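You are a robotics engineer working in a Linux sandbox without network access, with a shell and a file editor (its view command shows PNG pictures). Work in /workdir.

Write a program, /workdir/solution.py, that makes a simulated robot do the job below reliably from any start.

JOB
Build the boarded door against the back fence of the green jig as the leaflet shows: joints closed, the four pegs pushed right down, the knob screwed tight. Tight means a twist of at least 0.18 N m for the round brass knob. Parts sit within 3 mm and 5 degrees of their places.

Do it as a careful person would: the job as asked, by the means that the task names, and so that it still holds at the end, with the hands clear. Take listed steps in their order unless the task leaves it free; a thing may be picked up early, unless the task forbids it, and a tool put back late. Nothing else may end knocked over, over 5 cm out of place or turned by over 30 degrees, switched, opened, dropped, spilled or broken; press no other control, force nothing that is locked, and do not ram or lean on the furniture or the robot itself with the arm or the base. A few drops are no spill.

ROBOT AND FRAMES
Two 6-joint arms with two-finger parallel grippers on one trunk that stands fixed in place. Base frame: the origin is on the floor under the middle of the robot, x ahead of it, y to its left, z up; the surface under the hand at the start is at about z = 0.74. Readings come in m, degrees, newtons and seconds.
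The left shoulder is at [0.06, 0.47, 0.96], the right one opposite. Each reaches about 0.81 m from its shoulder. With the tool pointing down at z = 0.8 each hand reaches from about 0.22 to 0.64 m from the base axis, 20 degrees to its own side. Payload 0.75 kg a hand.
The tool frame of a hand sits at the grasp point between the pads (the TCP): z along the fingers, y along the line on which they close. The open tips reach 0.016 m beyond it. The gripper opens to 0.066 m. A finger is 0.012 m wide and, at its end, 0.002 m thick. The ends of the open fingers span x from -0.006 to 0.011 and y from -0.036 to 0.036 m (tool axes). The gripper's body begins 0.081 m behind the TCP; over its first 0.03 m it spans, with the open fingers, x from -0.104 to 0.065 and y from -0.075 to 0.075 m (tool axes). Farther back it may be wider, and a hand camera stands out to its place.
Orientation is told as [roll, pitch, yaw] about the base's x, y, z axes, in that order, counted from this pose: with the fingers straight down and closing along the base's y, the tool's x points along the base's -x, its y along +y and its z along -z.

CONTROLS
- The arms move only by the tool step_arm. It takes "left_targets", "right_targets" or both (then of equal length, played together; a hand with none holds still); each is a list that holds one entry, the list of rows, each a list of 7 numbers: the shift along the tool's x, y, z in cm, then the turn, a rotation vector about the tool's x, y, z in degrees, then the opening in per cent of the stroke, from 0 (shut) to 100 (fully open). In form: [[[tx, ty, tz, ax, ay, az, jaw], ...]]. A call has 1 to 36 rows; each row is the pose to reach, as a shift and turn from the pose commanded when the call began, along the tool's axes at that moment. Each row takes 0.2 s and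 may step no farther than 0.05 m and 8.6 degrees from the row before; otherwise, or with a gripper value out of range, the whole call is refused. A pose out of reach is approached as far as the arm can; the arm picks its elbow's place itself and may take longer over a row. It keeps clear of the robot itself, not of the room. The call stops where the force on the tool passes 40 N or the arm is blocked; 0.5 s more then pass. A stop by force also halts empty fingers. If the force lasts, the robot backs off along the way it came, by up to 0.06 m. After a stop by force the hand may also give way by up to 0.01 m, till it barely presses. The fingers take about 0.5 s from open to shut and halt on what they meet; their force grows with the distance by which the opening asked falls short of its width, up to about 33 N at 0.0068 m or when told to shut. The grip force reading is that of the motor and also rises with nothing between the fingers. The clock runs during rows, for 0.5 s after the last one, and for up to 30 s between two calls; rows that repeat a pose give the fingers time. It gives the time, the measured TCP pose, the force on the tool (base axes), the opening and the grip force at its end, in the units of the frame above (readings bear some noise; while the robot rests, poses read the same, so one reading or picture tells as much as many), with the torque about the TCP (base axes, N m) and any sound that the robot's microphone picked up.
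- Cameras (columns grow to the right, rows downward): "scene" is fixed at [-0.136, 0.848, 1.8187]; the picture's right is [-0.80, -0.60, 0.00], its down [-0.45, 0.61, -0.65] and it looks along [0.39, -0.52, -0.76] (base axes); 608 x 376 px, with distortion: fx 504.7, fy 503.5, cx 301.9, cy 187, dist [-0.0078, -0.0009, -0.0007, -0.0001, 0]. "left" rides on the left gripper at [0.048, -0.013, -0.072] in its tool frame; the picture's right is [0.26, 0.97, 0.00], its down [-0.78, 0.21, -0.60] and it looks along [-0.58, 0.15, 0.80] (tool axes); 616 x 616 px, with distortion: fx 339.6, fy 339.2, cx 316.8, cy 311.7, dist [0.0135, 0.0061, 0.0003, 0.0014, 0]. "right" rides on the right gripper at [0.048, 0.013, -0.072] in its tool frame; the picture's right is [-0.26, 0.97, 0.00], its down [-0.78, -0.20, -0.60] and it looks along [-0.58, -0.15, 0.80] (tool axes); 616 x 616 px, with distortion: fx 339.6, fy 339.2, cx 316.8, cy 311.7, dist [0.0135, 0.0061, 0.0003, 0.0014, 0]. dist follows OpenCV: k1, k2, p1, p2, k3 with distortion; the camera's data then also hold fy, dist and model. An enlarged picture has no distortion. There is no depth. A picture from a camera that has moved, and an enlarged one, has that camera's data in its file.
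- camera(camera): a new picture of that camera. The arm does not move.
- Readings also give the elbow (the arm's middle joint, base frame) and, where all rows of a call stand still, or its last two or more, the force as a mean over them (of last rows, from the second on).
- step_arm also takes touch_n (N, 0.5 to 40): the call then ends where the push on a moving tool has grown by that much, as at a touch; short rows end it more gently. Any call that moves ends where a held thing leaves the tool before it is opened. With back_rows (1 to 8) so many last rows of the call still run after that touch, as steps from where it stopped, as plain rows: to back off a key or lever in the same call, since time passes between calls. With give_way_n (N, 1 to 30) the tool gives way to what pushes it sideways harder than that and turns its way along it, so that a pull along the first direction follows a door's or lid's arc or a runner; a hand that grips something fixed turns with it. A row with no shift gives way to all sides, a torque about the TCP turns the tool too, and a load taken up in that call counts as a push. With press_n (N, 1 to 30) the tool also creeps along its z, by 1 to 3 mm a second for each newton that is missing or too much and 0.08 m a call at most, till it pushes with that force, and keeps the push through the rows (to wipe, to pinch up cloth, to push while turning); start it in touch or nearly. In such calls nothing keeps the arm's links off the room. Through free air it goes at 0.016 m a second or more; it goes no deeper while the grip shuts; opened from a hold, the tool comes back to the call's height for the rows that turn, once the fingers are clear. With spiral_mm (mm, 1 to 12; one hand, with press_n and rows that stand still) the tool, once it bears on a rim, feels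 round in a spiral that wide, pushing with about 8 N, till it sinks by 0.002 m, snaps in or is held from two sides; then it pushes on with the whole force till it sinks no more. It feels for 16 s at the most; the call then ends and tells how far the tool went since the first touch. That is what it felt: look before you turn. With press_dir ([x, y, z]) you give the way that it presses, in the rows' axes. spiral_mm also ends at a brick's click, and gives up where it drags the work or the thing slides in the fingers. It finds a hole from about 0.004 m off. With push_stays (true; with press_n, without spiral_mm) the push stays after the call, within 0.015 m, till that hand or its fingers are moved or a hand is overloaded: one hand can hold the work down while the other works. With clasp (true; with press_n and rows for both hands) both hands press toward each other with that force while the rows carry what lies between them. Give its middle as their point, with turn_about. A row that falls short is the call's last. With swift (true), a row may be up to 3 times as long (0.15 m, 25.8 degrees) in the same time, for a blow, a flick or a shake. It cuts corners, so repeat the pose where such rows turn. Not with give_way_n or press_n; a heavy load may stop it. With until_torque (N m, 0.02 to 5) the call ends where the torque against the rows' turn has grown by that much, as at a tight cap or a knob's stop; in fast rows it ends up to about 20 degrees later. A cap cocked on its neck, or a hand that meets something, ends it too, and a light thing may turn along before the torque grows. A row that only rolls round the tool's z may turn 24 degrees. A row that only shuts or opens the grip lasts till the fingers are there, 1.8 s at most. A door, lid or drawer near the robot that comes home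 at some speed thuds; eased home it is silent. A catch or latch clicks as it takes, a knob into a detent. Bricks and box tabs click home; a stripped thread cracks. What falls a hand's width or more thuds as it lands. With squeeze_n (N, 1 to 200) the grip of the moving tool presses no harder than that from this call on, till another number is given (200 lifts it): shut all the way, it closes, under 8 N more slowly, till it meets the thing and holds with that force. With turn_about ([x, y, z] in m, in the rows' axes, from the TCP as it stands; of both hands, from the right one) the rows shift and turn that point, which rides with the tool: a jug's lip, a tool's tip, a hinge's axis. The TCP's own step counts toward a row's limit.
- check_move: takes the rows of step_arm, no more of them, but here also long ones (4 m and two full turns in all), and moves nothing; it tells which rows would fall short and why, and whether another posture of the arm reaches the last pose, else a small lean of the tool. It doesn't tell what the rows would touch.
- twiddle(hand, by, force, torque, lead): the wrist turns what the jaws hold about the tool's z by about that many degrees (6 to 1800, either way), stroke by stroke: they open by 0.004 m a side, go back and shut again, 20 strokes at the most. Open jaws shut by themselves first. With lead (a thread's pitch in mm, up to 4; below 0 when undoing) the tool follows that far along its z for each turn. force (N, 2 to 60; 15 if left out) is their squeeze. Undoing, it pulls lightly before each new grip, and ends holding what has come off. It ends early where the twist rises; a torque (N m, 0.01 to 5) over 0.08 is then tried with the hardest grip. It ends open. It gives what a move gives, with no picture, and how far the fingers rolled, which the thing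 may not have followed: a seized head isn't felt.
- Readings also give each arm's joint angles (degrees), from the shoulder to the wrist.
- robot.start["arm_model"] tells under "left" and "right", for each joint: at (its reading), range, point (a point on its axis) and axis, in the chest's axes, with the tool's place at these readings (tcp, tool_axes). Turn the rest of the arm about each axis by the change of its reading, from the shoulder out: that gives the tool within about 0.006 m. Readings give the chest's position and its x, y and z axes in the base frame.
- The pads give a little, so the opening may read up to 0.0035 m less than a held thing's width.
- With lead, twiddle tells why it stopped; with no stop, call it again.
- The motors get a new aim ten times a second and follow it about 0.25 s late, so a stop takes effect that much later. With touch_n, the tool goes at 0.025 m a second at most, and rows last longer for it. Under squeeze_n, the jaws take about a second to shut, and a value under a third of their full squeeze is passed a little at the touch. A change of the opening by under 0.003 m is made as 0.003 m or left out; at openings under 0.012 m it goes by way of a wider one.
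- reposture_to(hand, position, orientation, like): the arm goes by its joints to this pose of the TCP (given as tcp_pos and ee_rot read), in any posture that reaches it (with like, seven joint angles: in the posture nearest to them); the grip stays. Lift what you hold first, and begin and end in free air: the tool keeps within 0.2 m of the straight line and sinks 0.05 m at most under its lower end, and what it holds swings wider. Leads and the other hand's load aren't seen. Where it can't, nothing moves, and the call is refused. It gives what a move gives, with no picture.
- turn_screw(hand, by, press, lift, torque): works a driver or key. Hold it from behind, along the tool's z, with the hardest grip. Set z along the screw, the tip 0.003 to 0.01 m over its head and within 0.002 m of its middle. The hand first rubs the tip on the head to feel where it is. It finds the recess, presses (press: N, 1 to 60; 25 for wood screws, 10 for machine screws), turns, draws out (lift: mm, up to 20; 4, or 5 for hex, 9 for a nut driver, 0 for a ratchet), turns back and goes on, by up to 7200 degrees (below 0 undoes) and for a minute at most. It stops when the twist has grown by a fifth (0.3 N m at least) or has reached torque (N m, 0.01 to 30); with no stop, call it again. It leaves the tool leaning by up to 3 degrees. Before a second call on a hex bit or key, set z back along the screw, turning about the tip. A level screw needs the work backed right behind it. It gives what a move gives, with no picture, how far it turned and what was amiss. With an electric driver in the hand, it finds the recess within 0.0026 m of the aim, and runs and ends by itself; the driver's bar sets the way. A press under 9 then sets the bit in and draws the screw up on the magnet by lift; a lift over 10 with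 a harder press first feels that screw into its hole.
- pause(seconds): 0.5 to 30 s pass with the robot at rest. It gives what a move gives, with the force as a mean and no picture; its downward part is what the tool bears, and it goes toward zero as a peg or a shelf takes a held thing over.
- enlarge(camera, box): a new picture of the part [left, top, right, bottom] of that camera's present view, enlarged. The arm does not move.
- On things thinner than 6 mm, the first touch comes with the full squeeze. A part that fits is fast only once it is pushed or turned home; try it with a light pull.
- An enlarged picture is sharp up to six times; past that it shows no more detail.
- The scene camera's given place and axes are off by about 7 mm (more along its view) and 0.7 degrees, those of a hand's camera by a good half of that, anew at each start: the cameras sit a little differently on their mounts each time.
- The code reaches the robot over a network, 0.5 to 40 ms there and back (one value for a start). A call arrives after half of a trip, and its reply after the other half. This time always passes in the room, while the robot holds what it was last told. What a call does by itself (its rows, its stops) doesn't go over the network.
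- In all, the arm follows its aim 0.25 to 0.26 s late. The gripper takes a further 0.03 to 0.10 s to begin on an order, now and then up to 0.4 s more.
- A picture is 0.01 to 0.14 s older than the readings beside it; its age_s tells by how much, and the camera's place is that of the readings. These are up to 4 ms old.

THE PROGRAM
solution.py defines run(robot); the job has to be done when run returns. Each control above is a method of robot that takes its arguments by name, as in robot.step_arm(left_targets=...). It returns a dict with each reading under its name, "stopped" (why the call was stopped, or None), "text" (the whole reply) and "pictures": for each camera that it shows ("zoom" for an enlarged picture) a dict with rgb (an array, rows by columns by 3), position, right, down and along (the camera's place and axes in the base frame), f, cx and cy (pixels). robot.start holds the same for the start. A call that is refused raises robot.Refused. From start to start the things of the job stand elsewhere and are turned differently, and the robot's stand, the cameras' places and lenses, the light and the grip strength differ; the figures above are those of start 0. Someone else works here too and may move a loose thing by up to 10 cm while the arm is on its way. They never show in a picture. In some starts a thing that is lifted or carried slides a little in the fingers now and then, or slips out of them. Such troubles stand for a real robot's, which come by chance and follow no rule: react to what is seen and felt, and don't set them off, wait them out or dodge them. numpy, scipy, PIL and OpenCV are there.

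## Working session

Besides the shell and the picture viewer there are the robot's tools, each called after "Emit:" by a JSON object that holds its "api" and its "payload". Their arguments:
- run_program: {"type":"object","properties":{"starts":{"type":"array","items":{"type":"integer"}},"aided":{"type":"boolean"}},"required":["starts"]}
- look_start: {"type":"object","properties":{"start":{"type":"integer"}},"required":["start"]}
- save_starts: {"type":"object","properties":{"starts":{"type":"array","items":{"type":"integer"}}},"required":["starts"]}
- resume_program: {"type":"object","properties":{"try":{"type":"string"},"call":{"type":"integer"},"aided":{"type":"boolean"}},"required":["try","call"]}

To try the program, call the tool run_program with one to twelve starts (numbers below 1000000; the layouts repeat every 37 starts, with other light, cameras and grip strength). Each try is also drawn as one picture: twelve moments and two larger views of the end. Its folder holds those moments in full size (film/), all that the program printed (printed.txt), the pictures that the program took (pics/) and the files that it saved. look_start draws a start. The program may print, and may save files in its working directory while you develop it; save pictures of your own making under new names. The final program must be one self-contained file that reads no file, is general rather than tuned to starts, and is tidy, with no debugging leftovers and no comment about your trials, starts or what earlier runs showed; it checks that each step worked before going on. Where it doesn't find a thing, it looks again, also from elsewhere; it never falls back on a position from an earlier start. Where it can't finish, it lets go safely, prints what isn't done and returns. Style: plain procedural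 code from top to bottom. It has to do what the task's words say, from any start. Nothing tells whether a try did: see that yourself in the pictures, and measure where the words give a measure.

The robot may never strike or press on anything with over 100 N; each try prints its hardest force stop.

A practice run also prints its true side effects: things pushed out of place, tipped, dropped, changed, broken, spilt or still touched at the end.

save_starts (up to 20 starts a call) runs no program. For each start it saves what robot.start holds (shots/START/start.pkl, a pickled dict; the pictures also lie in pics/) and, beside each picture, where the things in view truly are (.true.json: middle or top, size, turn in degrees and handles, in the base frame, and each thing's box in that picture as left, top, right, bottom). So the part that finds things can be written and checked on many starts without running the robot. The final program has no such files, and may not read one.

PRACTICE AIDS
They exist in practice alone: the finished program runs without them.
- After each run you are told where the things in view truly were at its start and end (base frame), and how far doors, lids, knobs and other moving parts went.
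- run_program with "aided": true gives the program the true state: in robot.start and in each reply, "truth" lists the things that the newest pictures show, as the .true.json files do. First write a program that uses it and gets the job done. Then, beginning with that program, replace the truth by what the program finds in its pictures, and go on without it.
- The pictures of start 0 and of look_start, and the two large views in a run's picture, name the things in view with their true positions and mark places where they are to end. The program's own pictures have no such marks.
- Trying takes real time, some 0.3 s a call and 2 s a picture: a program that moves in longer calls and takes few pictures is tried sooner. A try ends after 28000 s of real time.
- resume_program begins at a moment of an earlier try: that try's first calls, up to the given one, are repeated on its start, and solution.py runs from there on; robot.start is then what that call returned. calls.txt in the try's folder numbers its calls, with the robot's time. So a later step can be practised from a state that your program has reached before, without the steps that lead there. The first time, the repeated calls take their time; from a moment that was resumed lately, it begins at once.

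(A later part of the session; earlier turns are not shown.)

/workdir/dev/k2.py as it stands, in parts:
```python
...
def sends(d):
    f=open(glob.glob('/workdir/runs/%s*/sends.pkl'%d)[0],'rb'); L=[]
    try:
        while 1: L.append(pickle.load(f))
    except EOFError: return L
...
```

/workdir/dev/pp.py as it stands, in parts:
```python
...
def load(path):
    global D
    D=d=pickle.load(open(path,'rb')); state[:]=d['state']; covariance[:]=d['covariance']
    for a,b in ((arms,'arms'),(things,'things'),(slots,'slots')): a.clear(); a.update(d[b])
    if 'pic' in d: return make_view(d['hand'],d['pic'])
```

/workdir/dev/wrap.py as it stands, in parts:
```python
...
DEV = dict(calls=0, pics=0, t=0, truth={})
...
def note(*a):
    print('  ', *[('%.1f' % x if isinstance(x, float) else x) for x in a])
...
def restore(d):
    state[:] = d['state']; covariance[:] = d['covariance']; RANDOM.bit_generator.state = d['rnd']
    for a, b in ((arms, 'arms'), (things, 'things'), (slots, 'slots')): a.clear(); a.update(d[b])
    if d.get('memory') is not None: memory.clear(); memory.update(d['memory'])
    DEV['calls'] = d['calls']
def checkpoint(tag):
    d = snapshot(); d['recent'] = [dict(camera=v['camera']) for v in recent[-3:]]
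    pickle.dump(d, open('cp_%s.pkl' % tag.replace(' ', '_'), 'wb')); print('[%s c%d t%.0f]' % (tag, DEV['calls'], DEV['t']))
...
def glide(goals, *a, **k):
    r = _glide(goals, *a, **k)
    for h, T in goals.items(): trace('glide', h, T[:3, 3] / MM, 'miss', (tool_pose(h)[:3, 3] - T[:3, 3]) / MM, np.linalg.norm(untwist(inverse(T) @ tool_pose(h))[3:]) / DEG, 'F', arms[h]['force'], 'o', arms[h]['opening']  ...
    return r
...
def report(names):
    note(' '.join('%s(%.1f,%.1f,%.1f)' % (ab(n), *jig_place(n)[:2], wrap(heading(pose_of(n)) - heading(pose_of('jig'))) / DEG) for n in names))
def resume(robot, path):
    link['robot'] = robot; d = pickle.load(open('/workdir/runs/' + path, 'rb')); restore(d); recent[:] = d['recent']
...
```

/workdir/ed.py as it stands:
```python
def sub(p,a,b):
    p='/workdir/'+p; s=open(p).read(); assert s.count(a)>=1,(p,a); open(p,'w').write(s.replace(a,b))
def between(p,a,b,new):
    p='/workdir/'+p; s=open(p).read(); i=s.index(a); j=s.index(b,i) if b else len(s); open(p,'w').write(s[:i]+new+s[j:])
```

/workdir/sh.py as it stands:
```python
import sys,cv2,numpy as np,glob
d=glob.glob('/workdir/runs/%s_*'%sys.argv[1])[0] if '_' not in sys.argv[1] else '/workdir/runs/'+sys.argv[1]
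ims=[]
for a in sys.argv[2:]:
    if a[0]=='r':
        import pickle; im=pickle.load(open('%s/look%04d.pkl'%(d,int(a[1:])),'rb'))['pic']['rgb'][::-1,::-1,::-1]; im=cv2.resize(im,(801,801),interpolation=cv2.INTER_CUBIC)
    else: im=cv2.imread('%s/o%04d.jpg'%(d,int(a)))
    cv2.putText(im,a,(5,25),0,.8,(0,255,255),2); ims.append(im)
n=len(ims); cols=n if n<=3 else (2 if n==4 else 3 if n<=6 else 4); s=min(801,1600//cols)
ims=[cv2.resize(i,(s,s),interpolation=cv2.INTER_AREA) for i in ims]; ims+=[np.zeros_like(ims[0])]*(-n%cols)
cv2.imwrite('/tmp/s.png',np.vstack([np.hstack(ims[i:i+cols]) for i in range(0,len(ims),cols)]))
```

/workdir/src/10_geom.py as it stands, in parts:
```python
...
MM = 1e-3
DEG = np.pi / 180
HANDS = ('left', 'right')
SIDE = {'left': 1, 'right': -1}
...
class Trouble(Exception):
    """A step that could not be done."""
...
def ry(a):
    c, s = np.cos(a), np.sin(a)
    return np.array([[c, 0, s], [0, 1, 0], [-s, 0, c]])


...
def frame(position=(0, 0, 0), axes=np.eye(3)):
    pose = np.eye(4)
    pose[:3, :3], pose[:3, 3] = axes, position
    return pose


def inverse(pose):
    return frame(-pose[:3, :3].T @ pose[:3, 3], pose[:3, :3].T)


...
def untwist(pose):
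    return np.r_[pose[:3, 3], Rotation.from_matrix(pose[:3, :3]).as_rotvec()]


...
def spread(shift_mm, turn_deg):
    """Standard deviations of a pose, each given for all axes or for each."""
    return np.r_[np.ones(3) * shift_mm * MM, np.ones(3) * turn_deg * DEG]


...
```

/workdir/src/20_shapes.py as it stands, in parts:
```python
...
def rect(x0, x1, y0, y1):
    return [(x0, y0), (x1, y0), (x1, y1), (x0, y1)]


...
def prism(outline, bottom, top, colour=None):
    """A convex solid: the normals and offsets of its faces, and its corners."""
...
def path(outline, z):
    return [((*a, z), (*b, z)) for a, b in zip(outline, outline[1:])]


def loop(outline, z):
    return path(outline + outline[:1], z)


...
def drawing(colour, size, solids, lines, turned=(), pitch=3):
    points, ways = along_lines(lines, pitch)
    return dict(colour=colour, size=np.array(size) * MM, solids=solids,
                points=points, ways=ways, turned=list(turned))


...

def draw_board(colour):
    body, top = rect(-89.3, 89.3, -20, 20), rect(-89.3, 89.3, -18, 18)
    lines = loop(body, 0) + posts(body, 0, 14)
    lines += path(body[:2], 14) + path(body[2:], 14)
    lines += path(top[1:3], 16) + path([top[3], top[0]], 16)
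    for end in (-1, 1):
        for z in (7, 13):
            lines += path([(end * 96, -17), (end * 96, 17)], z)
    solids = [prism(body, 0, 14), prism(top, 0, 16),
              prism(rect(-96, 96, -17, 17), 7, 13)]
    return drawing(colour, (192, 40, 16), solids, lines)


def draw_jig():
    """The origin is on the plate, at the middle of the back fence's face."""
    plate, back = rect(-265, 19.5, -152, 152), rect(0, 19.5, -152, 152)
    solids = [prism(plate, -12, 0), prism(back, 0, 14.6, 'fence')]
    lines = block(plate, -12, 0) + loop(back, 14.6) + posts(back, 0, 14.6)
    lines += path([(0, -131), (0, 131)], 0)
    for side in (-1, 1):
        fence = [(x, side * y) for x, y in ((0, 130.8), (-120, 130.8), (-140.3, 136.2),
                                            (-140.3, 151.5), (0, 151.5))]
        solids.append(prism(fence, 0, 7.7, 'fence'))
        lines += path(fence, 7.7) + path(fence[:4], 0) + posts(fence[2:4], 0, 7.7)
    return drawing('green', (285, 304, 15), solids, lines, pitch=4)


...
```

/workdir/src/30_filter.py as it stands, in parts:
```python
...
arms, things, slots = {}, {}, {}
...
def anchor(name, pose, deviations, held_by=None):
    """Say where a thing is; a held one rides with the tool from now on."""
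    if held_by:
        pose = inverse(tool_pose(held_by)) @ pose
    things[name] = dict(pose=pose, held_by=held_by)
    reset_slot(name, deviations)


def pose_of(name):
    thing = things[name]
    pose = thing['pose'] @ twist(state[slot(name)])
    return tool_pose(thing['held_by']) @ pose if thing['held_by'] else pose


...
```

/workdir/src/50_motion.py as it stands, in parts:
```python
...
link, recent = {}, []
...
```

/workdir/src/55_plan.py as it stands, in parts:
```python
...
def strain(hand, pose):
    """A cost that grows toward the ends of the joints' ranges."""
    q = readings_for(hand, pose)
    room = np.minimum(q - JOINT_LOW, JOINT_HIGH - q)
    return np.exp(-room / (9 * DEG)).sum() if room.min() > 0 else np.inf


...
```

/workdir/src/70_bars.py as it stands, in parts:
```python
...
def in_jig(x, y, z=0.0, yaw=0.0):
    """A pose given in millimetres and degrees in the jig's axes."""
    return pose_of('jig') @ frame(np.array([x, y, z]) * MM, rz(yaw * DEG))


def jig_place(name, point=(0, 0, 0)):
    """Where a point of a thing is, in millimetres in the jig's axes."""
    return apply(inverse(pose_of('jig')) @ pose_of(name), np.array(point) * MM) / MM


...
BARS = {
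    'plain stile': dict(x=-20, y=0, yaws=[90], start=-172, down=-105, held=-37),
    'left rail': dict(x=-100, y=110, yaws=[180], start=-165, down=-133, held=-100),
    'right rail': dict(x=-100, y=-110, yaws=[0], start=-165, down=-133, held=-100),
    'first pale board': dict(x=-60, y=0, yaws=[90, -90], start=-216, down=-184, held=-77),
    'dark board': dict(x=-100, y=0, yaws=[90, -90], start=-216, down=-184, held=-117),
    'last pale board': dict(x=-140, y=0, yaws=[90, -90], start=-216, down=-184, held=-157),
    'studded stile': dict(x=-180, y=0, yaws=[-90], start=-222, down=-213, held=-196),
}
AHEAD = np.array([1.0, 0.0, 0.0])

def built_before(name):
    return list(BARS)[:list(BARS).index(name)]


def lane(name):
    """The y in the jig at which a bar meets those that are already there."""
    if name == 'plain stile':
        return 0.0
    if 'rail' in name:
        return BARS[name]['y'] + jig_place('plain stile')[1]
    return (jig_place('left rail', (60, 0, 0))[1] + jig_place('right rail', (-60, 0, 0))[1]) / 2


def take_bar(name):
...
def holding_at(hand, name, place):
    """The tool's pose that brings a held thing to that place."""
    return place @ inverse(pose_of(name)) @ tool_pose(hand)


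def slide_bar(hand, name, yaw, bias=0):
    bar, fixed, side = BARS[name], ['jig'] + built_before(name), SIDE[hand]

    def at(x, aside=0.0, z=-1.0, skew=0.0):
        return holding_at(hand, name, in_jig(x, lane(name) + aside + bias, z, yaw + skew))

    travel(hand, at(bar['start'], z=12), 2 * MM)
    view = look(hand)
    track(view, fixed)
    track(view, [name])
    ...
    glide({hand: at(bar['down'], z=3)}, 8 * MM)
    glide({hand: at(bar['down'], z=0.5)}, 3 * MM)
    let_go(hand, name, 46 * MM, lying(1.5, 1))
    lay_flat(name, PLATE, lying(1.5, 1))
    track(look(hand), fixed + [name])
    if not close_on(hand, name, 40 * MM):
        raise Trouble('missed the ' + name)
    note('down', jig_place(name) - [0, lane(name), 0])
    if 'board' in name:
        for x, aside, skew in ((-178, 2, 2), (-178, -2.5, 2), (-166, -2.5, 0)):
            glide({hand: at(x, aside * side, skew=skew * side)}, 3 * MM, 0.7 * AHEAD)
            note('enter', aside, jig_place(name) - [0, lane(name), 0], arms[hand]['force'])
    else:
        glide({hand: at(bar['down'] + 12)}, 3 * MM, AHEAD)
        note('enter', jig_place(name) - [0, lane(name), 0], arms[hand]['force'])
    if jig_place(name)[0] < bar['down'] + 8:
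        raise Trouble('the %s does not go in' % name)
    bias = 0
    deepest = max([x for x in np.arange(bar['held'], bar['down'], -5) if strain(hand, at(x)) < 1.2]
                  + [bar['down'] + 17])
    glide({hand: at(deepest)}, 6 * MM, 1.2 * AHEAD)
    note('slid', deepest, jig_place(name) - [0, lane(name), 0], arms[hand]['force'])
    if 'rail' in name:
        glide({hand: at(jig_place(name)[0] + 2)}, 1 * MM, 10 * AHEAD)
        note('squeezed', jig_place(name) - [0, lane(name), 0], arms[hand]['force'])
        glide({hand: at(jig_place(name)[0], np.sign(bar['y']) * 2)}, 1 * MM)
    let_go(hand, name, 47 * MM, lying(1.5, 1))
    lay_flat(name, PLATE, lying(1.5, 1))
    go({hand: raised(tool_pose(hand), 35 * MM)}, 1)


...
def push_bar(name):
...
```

Emit:
{"api": "resume_program", "payload": {"try": "012_start0", "call": 115, "aided": true}}

```text
start 0: the program ran to its end; ended at 318 s after 52 calls; force stops 0; side effects: bd rail2 is still touched; picture: runs/015_start0/film.png
truly, at the start (base frame, m): plain stile middle [0.47, 0.273, 0.75], turned 2.0 degrees; studded stile middle [0.416, -0.109, 0.758], turned 3.0 degrees; door rail middle [0.427, 0.367, 0.75], turned -85.0 degrees; door rail middle [0.439, -0.198, 0.75], turned -76.0 degrees; pale door board middle [0.45, 0.437, 0.748], turned -2.0 degrees; dark door board middle [0.456, 0.523, 0.748], turned 10.0 degrees; pale door board middle [0.461, -0.344, 0.748], turned 129.0 degrees; walnut peg middle [0.635, 0.482, 0.764], turned -92.0 degrees; walnut peg middle [0.634, 0.448, 0.764], turned -92.0 degrees; walnut peg middle [0.633, 0.414, 0.764], turned -92.0 degrees; walnut peg middle [0.632, 0.38, 0.764], turned -92.0 degrees; brass knob rose middle [0.677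, -0.125, 0.768], turned -101.0 degrees; round brass knob middle [0.665, -0.183, 0.781], turned -101.0 degrees; knob block middle [0.671, -0.154, 0.755], turned -101.0 degrees
truly, at the end (base frame, m): plain stile middle [0.56, 0.075, 0.762], turned -90.0 degrees; studded stile middle [0.416, -0.109, 0.758], turned 3.0 degrees; door rail middle [0.479, 0.185, 0.762], turned -90.0 degrees; door rail middle [0.461, -0.033, 0.762], turned 89.0 degrees; pale door board middle [0.45, 0.437, 0.748], turned -2.0 degrees; dark door board middle [0.456, 0.523, 0.748], turned 10.0 degrees; pale door board middle [0.461, -0.344, 0.748], turned 129.0 degrees; walnut peg middle [0.635, 0.482, 0.764], turned -92.0 degrees; walnut peg middle [0.634, 0.448, 0.764], turned -92.0 degrees; walnut peg middle [0.633, 0.414, 0.764], turned -92.0 degrees; walnut peg middle [0.632, 0.38, 0.764], turned -92.0 degrees; brass knob rose middle [0.677, -0.125, 0.768], turned -101.0 degrees; round brass knob middle [0.665, -0.183, 0.781], turned -101.0 degrees; knob block middle [0.671, -0.154, 0.755], turned -101.0 degrees; peg block middle [0.634, 0.431, 0.749], turned -92.0 degrees; leaflet middle [0.788, 0.163, 0.873], turned -85.0 degrees
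squeeze 200 0.0391 33.5
{} [-45.1   0.8   0.3] [-27.5  -1.1   0.3] [ 0.   0.1 -0.2] [-6.9 -7.6  1.2]
{'aside': 1.5} [-41.8  -0.2   1.2] [-28.4  -0.8   0.7] [ 0.2 -0.1 -0.2] [-6.5 -7.9  2.5]
{'aside': -1.5} [-42.2  -0.4   1.9] [-29.1  -0.6   1.1] [-0.   0.   0.1] [-8.3 -6.5  2.2]
{'pitch': 1} [-42.2  -0.1  -0.2] [-27.3  -0.1  -0.4] [ 0.4  0.6 -0.1] [-7.4 -8.1  2.9]
{'z': 1} [-45.2  -0.2  -0.1] [-30.6  -0.9   0.4] [ 0.1  0.1 -0.1] [-8.8 -8.5  1.6]
{'z': -3} [-41.2  -0.3   1.3] [-27.6  -0.9   0. ] [ 0.2  0.  -0.3] [-7.6 -8.3  3.6]
{'skew': 1} [-42.9   0.2   0.6] [-29.3  -0.1   0.1] [0.1 0.1 0.4] [-9.4 -8.6  3. ]
{'skew': -1} [-43.7  -0.5   0.9] [-29.3  -1.5   0.5] [ 0.3  0.  -1.1] [-7.8 -7.8  1.8]
squeeze 4 0.04 4.4
{} [-44.7   0.4   0.4] [-28.2  -1.    0.4] [-0.   0.  -0.2] [-7.8 -8.6  2. ]
{'aside': 1.5} [-43.3   1.    0.8] [-27.7  -0.1   0.4] [ 0.2 -0.1 -0.2] [-7.6 -7.6  2.1]
{'aside': -1.5} [-43.7  -0.4   1.4] [-28.5  -1.7   1.2] [ 0.5 -0.3  0. ] [-6.4 -7.4  0.2]
{'pitch': 1} [-45.9  -1.2  -3.2] [-27.5  -1.6  -2.2] [-0.2  1.  -0.2] [-7.5 -7.8  2. ]
{'z': 1} [-44.2   0.1   0.8] [-26.9  -1.4   1.7] [-0.   0.  -0.4] [-7.5 -8.   0.8]
{'z': -3} [-42.2  -0.1   1. ] [-28.1   0.    1. ] [ 0.5 -0.4 -0.1] [-8.3 -8.8  3.7]
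{'skew': 1} [-43.3   0.9   0.4] [-27.7  -0.2   1. ] [ 0.2 -0.2  0.8] [-5.2 -6.8  1.2]
{'skew': -1} [-45.3  -0.6   0.4] [-28.3  -1.5   0.5] [ 0.1  0.  -0.9] [-7.8 -7.3  1.2]
```

```bash
cd /workdir; cat >> dev/wrap.py <<'EOF'
def resume_look(robot, run, n, call_no):
    link['robot'] = robot; restore(pickle.load(open('/workdir/runs/%s/look%04d.pkl' % (run, n), 'rb')))
    w = pickle.load(open('/workdir/runs/011_start0/cp_survey.pkl', 'rb'))['arms']
    for h in HANDS: arms[h]['window'] = w[h]['window']
    f = open('/workdir/runs/%s/sends.pkl' % run, 'rb'); DEV['calls'] = call_no
    while True:
        try: e = pickle.load(f)
        except EOFError: break
        if e['n'] <= call_no: arms[e['hand']].update(aim=e['aim'], q=e['q'], learnt=e['learnt'])
EOF
cat > dev/x3.py <<'EOF'
def run(robot):
    resume_look(robot, '012_start0', 126, 129); name = 'right rail'; hand = 'right'; yaw = 0; arms[hand]['jaw'] = 0
    anchor(name, in_jig(-125.3, lane(name), 0, 0), spread(1, 1), hand)
    def at(x, aside=0.0, z=-1.0, skew=0.0, pitch=0):
        P = in_jig(x, lane(name) + aside, z, yaw + skew) @ frame([-.048, 0, 0], ry(pitch * DEG)) @ frame([.048, 0, 0])
        return holding_at(hand, name, P)
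    def show(k):
        print(k, jig_place(name, (90, 0, 0)) - [0, lane(name), 0], untwist(inverse(pose_of('jig')) @ pose_of(name))[3:] / DEG, arms[hand]['force']); return jig_place(name)[0] > -123.5
    for f in (1, 3, 6):
        glide({hand: at(-122)}, 2 * MM, f * AHEAD)
        if show(f): return
    for k in (dict(pitch=1.5), dict(z=1), dict(skew=1.5), dict(skew=-1.5), dict(aside=1.5), dict(aside=-1.5)):
        glide({hand: at(-122, **k)}, 2 * MM, 2 * AHEAD)
        if show(k): return
EOF
./mk x3
```

```text
(no output)
```

Emit:
{"api": "resume_program", "payload": {"try": "012_start0", "call": 129}}

```text
start 0: the program ran to its end; ended at 243 s after 1 calls; force stops 0; side effects: bd rail2 is still touched; picture: runs/016_start0/film.png
truly, at the start (base frame, m): plain stile middle [0.47, 0.273, 0.75], turned 2.0 degrees; studded stile middle [0.416, -0.109, 0.758], turned 3.0 degrees; door rail middle [0.427, 0.367, 0.75], turned -85.0 degrees; door rail middle [0.439, -0.198, 0.75], turned -76.0 degrees; pale door board middle [0.45, 0.437, 0.748], turned -2.0 degrees; dark door board middle [0.456, 0.523, 0.748], turned 10.0 degrees; pale door board middle [0.461, -0.344, 0.748], turned 129.0 degrees; walnut peg middle [0.635, 0.482, 0.764], turned -92.0 degrees; walnut peg middle [0.634, 0.448, 0.764], turned -92.0 degrees; walnut peg middle [0.633, 0.414, 0.764], turned -92.0 degrees; walnut peg middle [0.632, 0.38, 0.764], turned -92.0 degrees; brass knob rose middle [0.677, -0.125, 0.768], turned -101.0 degrees; round brass knob middle [0.665, -0.183, 0.781], turned -101.0 degrees; knob block middle [0.671, -0.154, 0.755], turned -101.0 degrees
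truly, at the end (base frame, m): plain stile middle [0.575, 0.075, 0.762], turned -90.0 degrees; studded stile middle [0.416, -0.109, 0.758], turned 3.0 degrees; door rail middle [0.495, 0.185, 0.762], turned -90.0 degrees; door rail middle [0.476, -0.035, 0.762], turned 90.0 degrees; pale door board middle [0.45, 0.437, 0.748], turned -2.0 degrees; dark door board middle [0.456, 0.523, 0.748], turned 10.0 degrees; pale door board middle [0.461, -0.344, 0.748], turned 129.0 degrees; walnut peg middle [0.635, 0.482, 0.764], turned -92.0 degrees; walnut peg middle [0.634, 0.448, 0.764], turned -92.0 degrees; walnut peg middle [0.633, 0.414, 0.764], turned -92.0 degrees; walnut peg middle [0.632, 0.38, 0.764], turned -92.0 degrees; brass knob rose middle [0.677, -0.125, 0.768], turned -101.0 degrees; round brass knob middle [0.665, -0.183, 0.781], turned -101.0 degrees; knob block middle [0.671, -0.154, 0.755], turned -101.0 degrees; leaflet middle [0.788, 0.163, 0.873], turned -85.0 degrees; peg block middle [0.634, 0.431, 0.749], turned -92.0 degrees
1 [-29.9  -1.2   0.1] [-0.1 -0.1 -0.1] [-6.8 -7.7  1.6]
```

```bash
cd /workdir; python3 - <<'EOF'
from ed import *
between('src/70_bars.py',"    if 'board' in name:\n        for x, aside","    if 'rail' in name:\n        glide",'''    deepest = max([x for x in np.arange(bar['held'], bar['down'], -5) if strain(hand, at(x)) < 1.2]
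                  + [bar['down'] + 17])
    stalls = 0
    while (x := jig_place(name)[0]) < deepest - 2.5:
        if stalls == len(WIGGLES):
            raise Trouble('the %s does not go in' % name)
        aside, skew = WIGGLES[stalls]
        aim = min(deepest, x + (14 if x < bar['down'] + 8 or stalls else 32))
        glide({hand: at(aim, aside, skew=skew)}, 5 * MM, AHEAD)
        note('stroke', aim, jig_place(name) - [0, lane(name), 0], arms[hand]['force'])
        stalls = stalls + 1 if jig_place(name)[0] < x + 0.6 * (aim - x) else 0
''')
sub('src/70_bars.py',"AHEAD = np.array","WIGGLES = [(0, 0), (0, 0), (1.5, 0), (-1.5, 0), (0, 1.2), (0, -1.2), (3, 0), (-3, 0)]\nAHEAD = np.array")
sub('src/70_bars.py',"down=-133","down=-135")
sub('src/70_bars.py',"down=-213, held","down=-214, held")
sub('src/70_bars.py',"def slide_bar(hand, name, yaw, bias=0):\n    bar, fixed, side = BARS[name], ['jig'] + built_before(name), SIDE[hand]","def slide_bar(hand, name, yaw):\n    bar, fixed = BARS[name], ['jig'] + built_before(name)")
sub('src/70_bars.py',"aside + bias","aside")
between('src/20_shapes.py','def draw_board','def draw_jig','''def draw_board(colour):
    body = [(-89.4, -17.5), (-87, -20), (87, -20), (89.4, -17.5)]
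    body += [(-x, -y) for x, y in body]
    top = rect(-89.4, 89.4, -17.7, 17.7)
    lines = loop(body, 0) + path(body[1:3], 13.8) + path(body[5:7], 13.8)
    lines += path(top[1:3], 16) + path([top[3], top[0]], 16)
    for end in (-1, 1):
        lines += path([(end * 89.4, -20), (end * 96.2, -20)], 11.3)
        lines += path([(end * 89.4, 20), (end * 96.2, 20)], 11.3)
        for z in (7, 13):
            lines += path([(end * 96.2, -17), (end * 96.2, 17)], z)
    solids = [prism(body, 0, 13.8), prism(top, 0, 16), prism(rect(-96.2, 96.2, -17, 17), 7, 13),
              prism(rect(-96.2, 96.2, -20, 20), 8.7, 11.3)]
    return drawing(colour, (192, 40, 16), solids, lines)


''')
EOF
cat > dev/x3.py <<'EOF'
def run(robot):
    resume(robot, '012_start0/cp_left_rail.pkl')
    for name in list(BARS)[2:]:
        hand, yaw = take_bar(name); checkpoint(name + ' taken')
        slide_bar(hand, name, yaw)
        push_bar(name); report(built_before(name) + [name])
        checkpoint(name)
EOF
./mk x3
```

```text
(no output)
```

Emit:
{"api": "resume_program", "payload": {"try": "012_start0", "call": 103, "aided": true}}

```text
start 0: the program crashed; ended at 379 s after 106 calls; force stops 0; side effects: bd board2 is still touched; picture: runs/017_start0/film.png
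truly, at the start (base frame, m): plain stile middle [0.47, 0.273, 0.75], turned 2.0 degrees; studded stile middle [0.416, -0.109, 0.758], turned 3.0 degrees; door rail middle [0.427, 0.367, 0.75], turned -85.0 degrees; door rail middle [0.439, -0.198, 0.75], turned -76.0 degrees; pale door board middle [0.45, 0.437, 0.748], turned -2.0 degrees; dark door board middle [0.456, 0.523, 0.748], turned 10.0 degrees; pale door board middle [0.461, -0.344, 0.748], turned 129.0 degrees; walnut peg middle [0.635, 0.482, 0.764], turned -92.0 degrees; walnut peg middle [0.634, 0.448, 0.764], turned -92.0 degrees; walnut peg middle [0.633, 0.414, 0.764], turned -92.0 degrees; walnut peg middle [0.632, 0.38, 0.764], turned -92.0 degrees; brass knob rose middle [0.677, -0.125, 0.768], turned -101.0 degrees; round brass knob middle [0.665, -0.183, 0.781], turned -101.0 degrees; knob block middle [0.671, -0.154, 0.755], turned -101.0 degrees
truly, at the end (base frame, m): plain stile middle [0.575, 0.075, 0.762], turned -90.0 degrees; studded stile middle [0.416, -0.109, 0.758], turned 3.0 degrees; door rail middle [0.495, 0.186, 0.762], turned -90.0 degrees; pale door board middle [0.535, 0.076, 0.76], turned 90.0 degrees; dark door board middle [0.426, 0.073, 0.76], turned 84.0 degrees; pale door board middle [0.461, -0.344, 0.748], turned 129.0 degrees; walnut peg middle [0.635, 0.482, 0.764], turned -92.0 degrees; walnut peg middle [0.634, 0.448, 0.764], turned -92.0 degrees; walnut peg middle [0.633, 0.414, 0.764], turned -92.0 degrees; walnut peg middle [0.632, 0.38, 0.764], turned -92.0 degrees; brass knob rose middle [0.677, -0.125, 0.768], turned -101.0 degrees; round brass knob middle [0.665, -0.183, 0.781], turned -101.0 degrees; short lattice strip middle [0.465, -0.614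, 0.758], turned 0.0 degrees; knob block middle [0.671, -0.154, 0.755], turned -101.0 degrees; short lattice strip middle [0.465, -0.648, 0.758], turned 0.0 degrees; strip rack middle [0.465, -0.665, 0.747], turned -90.0 degrees
[right rail taken c113 t216]
   down [-134.1   -0.5    0.2]
   stroke -120.1 [-118.3   -1.     0.5] [-6.6 -7.2  1.5]
   stroke -100 [-100.7   -0.7    0.3] [-10.2 -10.3   3.5]
   squeezed [-100.3   -0.3    0.2] [-16.1  -7.5   3.4]
   ps(-19.5,0.5,89.9) lr(-99.9,110.8,179.9) rr(-100.5,-110.2,0.1)
[right rail c136 t259]
[first pale board taken c146 t276]
   down [-183.2   -1.6    0.3]
   stroke -169.2 [-166.7    0.5    0.2] [-6.2  5.2  2.1]
   stroke -134.7 [-132.6    0.4    0.1] [-7.7  4.7  1.8]
   stroke -100.6 [-99.1   0.8  -0. ] [-8.4  6.5  2. ]
   stroke -77 [-75.7   0.9   0.1] [-10.3   7.7   1.7]
   push left [-0.7  0.6  0.9] [-11.4   8.5   4.7]
   squeeze left [ 0.2 -0.7  2.2] [-20.7   4.5   3.9]
   ps(-19.9,0.2,90.1) lr(-99.9,110.7,179.6) rr(-100.7,-110.4,0.2) fpb(-59.2,0.9,90.0)
[first pale board c179 t334]
[dark board taken c188 t348]
   down [-184.2   -0.3    0.2]
   stroke -170.2 [-176.5   -1.7    0.3] [-12.8  11.9   7.5]
   stroke -162.5 [-174.5   -1.5    0.1] [-15.3  13.   11.1]
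   stroke -160.5 [-173.5   -1.1    0.2] [-13.6  10.5   9.7]
   stroke -159.5 [-171.9   -1.3    0. ] [-13.9  12.6  12. ]
   stroke -157.9 [-171.7   -1.3    0. ] [-12.6  10.5  12.7]
   stroke -157.7 [-169.5   -1.1   -0.3] [-12.   10.7  10.7]
   stroke -155.5 [-169.3   -1.    -0.6] [-7.8  4.4 12.1]
   stroke -155.3 [-168.6   -1.2   -0.3] [-19.7  17.3  12.8]
Traceback (most recent call last):
  File "solution.py", line 1415, in run
    slide_bar(hand, name, yaw)
    ~~~~~~~~~^^^^^^^^^^^^^^^^^
  File "solution.py", line 1252, in slide_bar
    raise Trouble('the %s does not go in' % name)
<run_path>.Trouble: the dark board does not go in
```

```bash
cd /workdir; awk '{n=substr($1,2)+0; if(n>=189 && n<=203) print}' runs/017_start0/trace.txt | cut -c1-130 | grep -v " 830\. "; python3 sh.py 017 $(ls runs/017_start0/o*.jpg | sed 's/.*o0*\([0-9]*\).jpg/\1/' | tail -3 | sed -n '1p;3p'); ls runs/017_start0/film
```

```text
c192 t357 glide left [378.7  80.8 785.8] miss [-0.2 -0.2  0.5] 0.1 F [-0.1 -0.1  1.6] o 38.6
c193 t357   v193 j:0.98 /0
c193 t357   v193 db:0.88 /1
c193 t357     err db(-1.2,1.4)
c194 t359 glide left [379.1  80.2 777.2] miss [-1.2  0.9 -0.7] 0.4 F [-5.3  4.8  1.5] o 38.6
c195 t360 glide left [379.1  80.2 777.2] miss [-0.   0.  -0.3] 0.2 F [-4.   5.6  1. ] o 38.6
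c196 t362 glide left [411.1  80.2 776.3] miss [-0.2  0.1 -0.9] 0.3 F [-5.6  5.3  0.8] o 38.6
c197 t363 glide left [411.1  80.2 773.8] miss [-0.2  0.3 -0.6] 0.2 F [ 1.3 -1.2  4. ] o 38.6
c199 t364   v199 j:0.94 lr:0.71 db:0.90 /3
c199 t364     err lr(-0.2,0.1) db(-0.5,1.3)
c202 t368 glide left [424.5  80.8 771.2] miss [-6.1 -1.9  1.4] 1.6 F [-12.8  11.9   7.5] o 38.6
c203 t370 glide left [432.2  80.8 771.3] miss [-11.6  -1.9   1.2] 2.4 F [-15.3  13.   11.1] o 38.6
00_147s.png
01_164s.png
02_174s.png
03_194s.png
04_208s.png
05_235s.png
06_248s.png
07_278s.png
08_293s.png
09_331s.png
10_350s.png
11_379s.png
```

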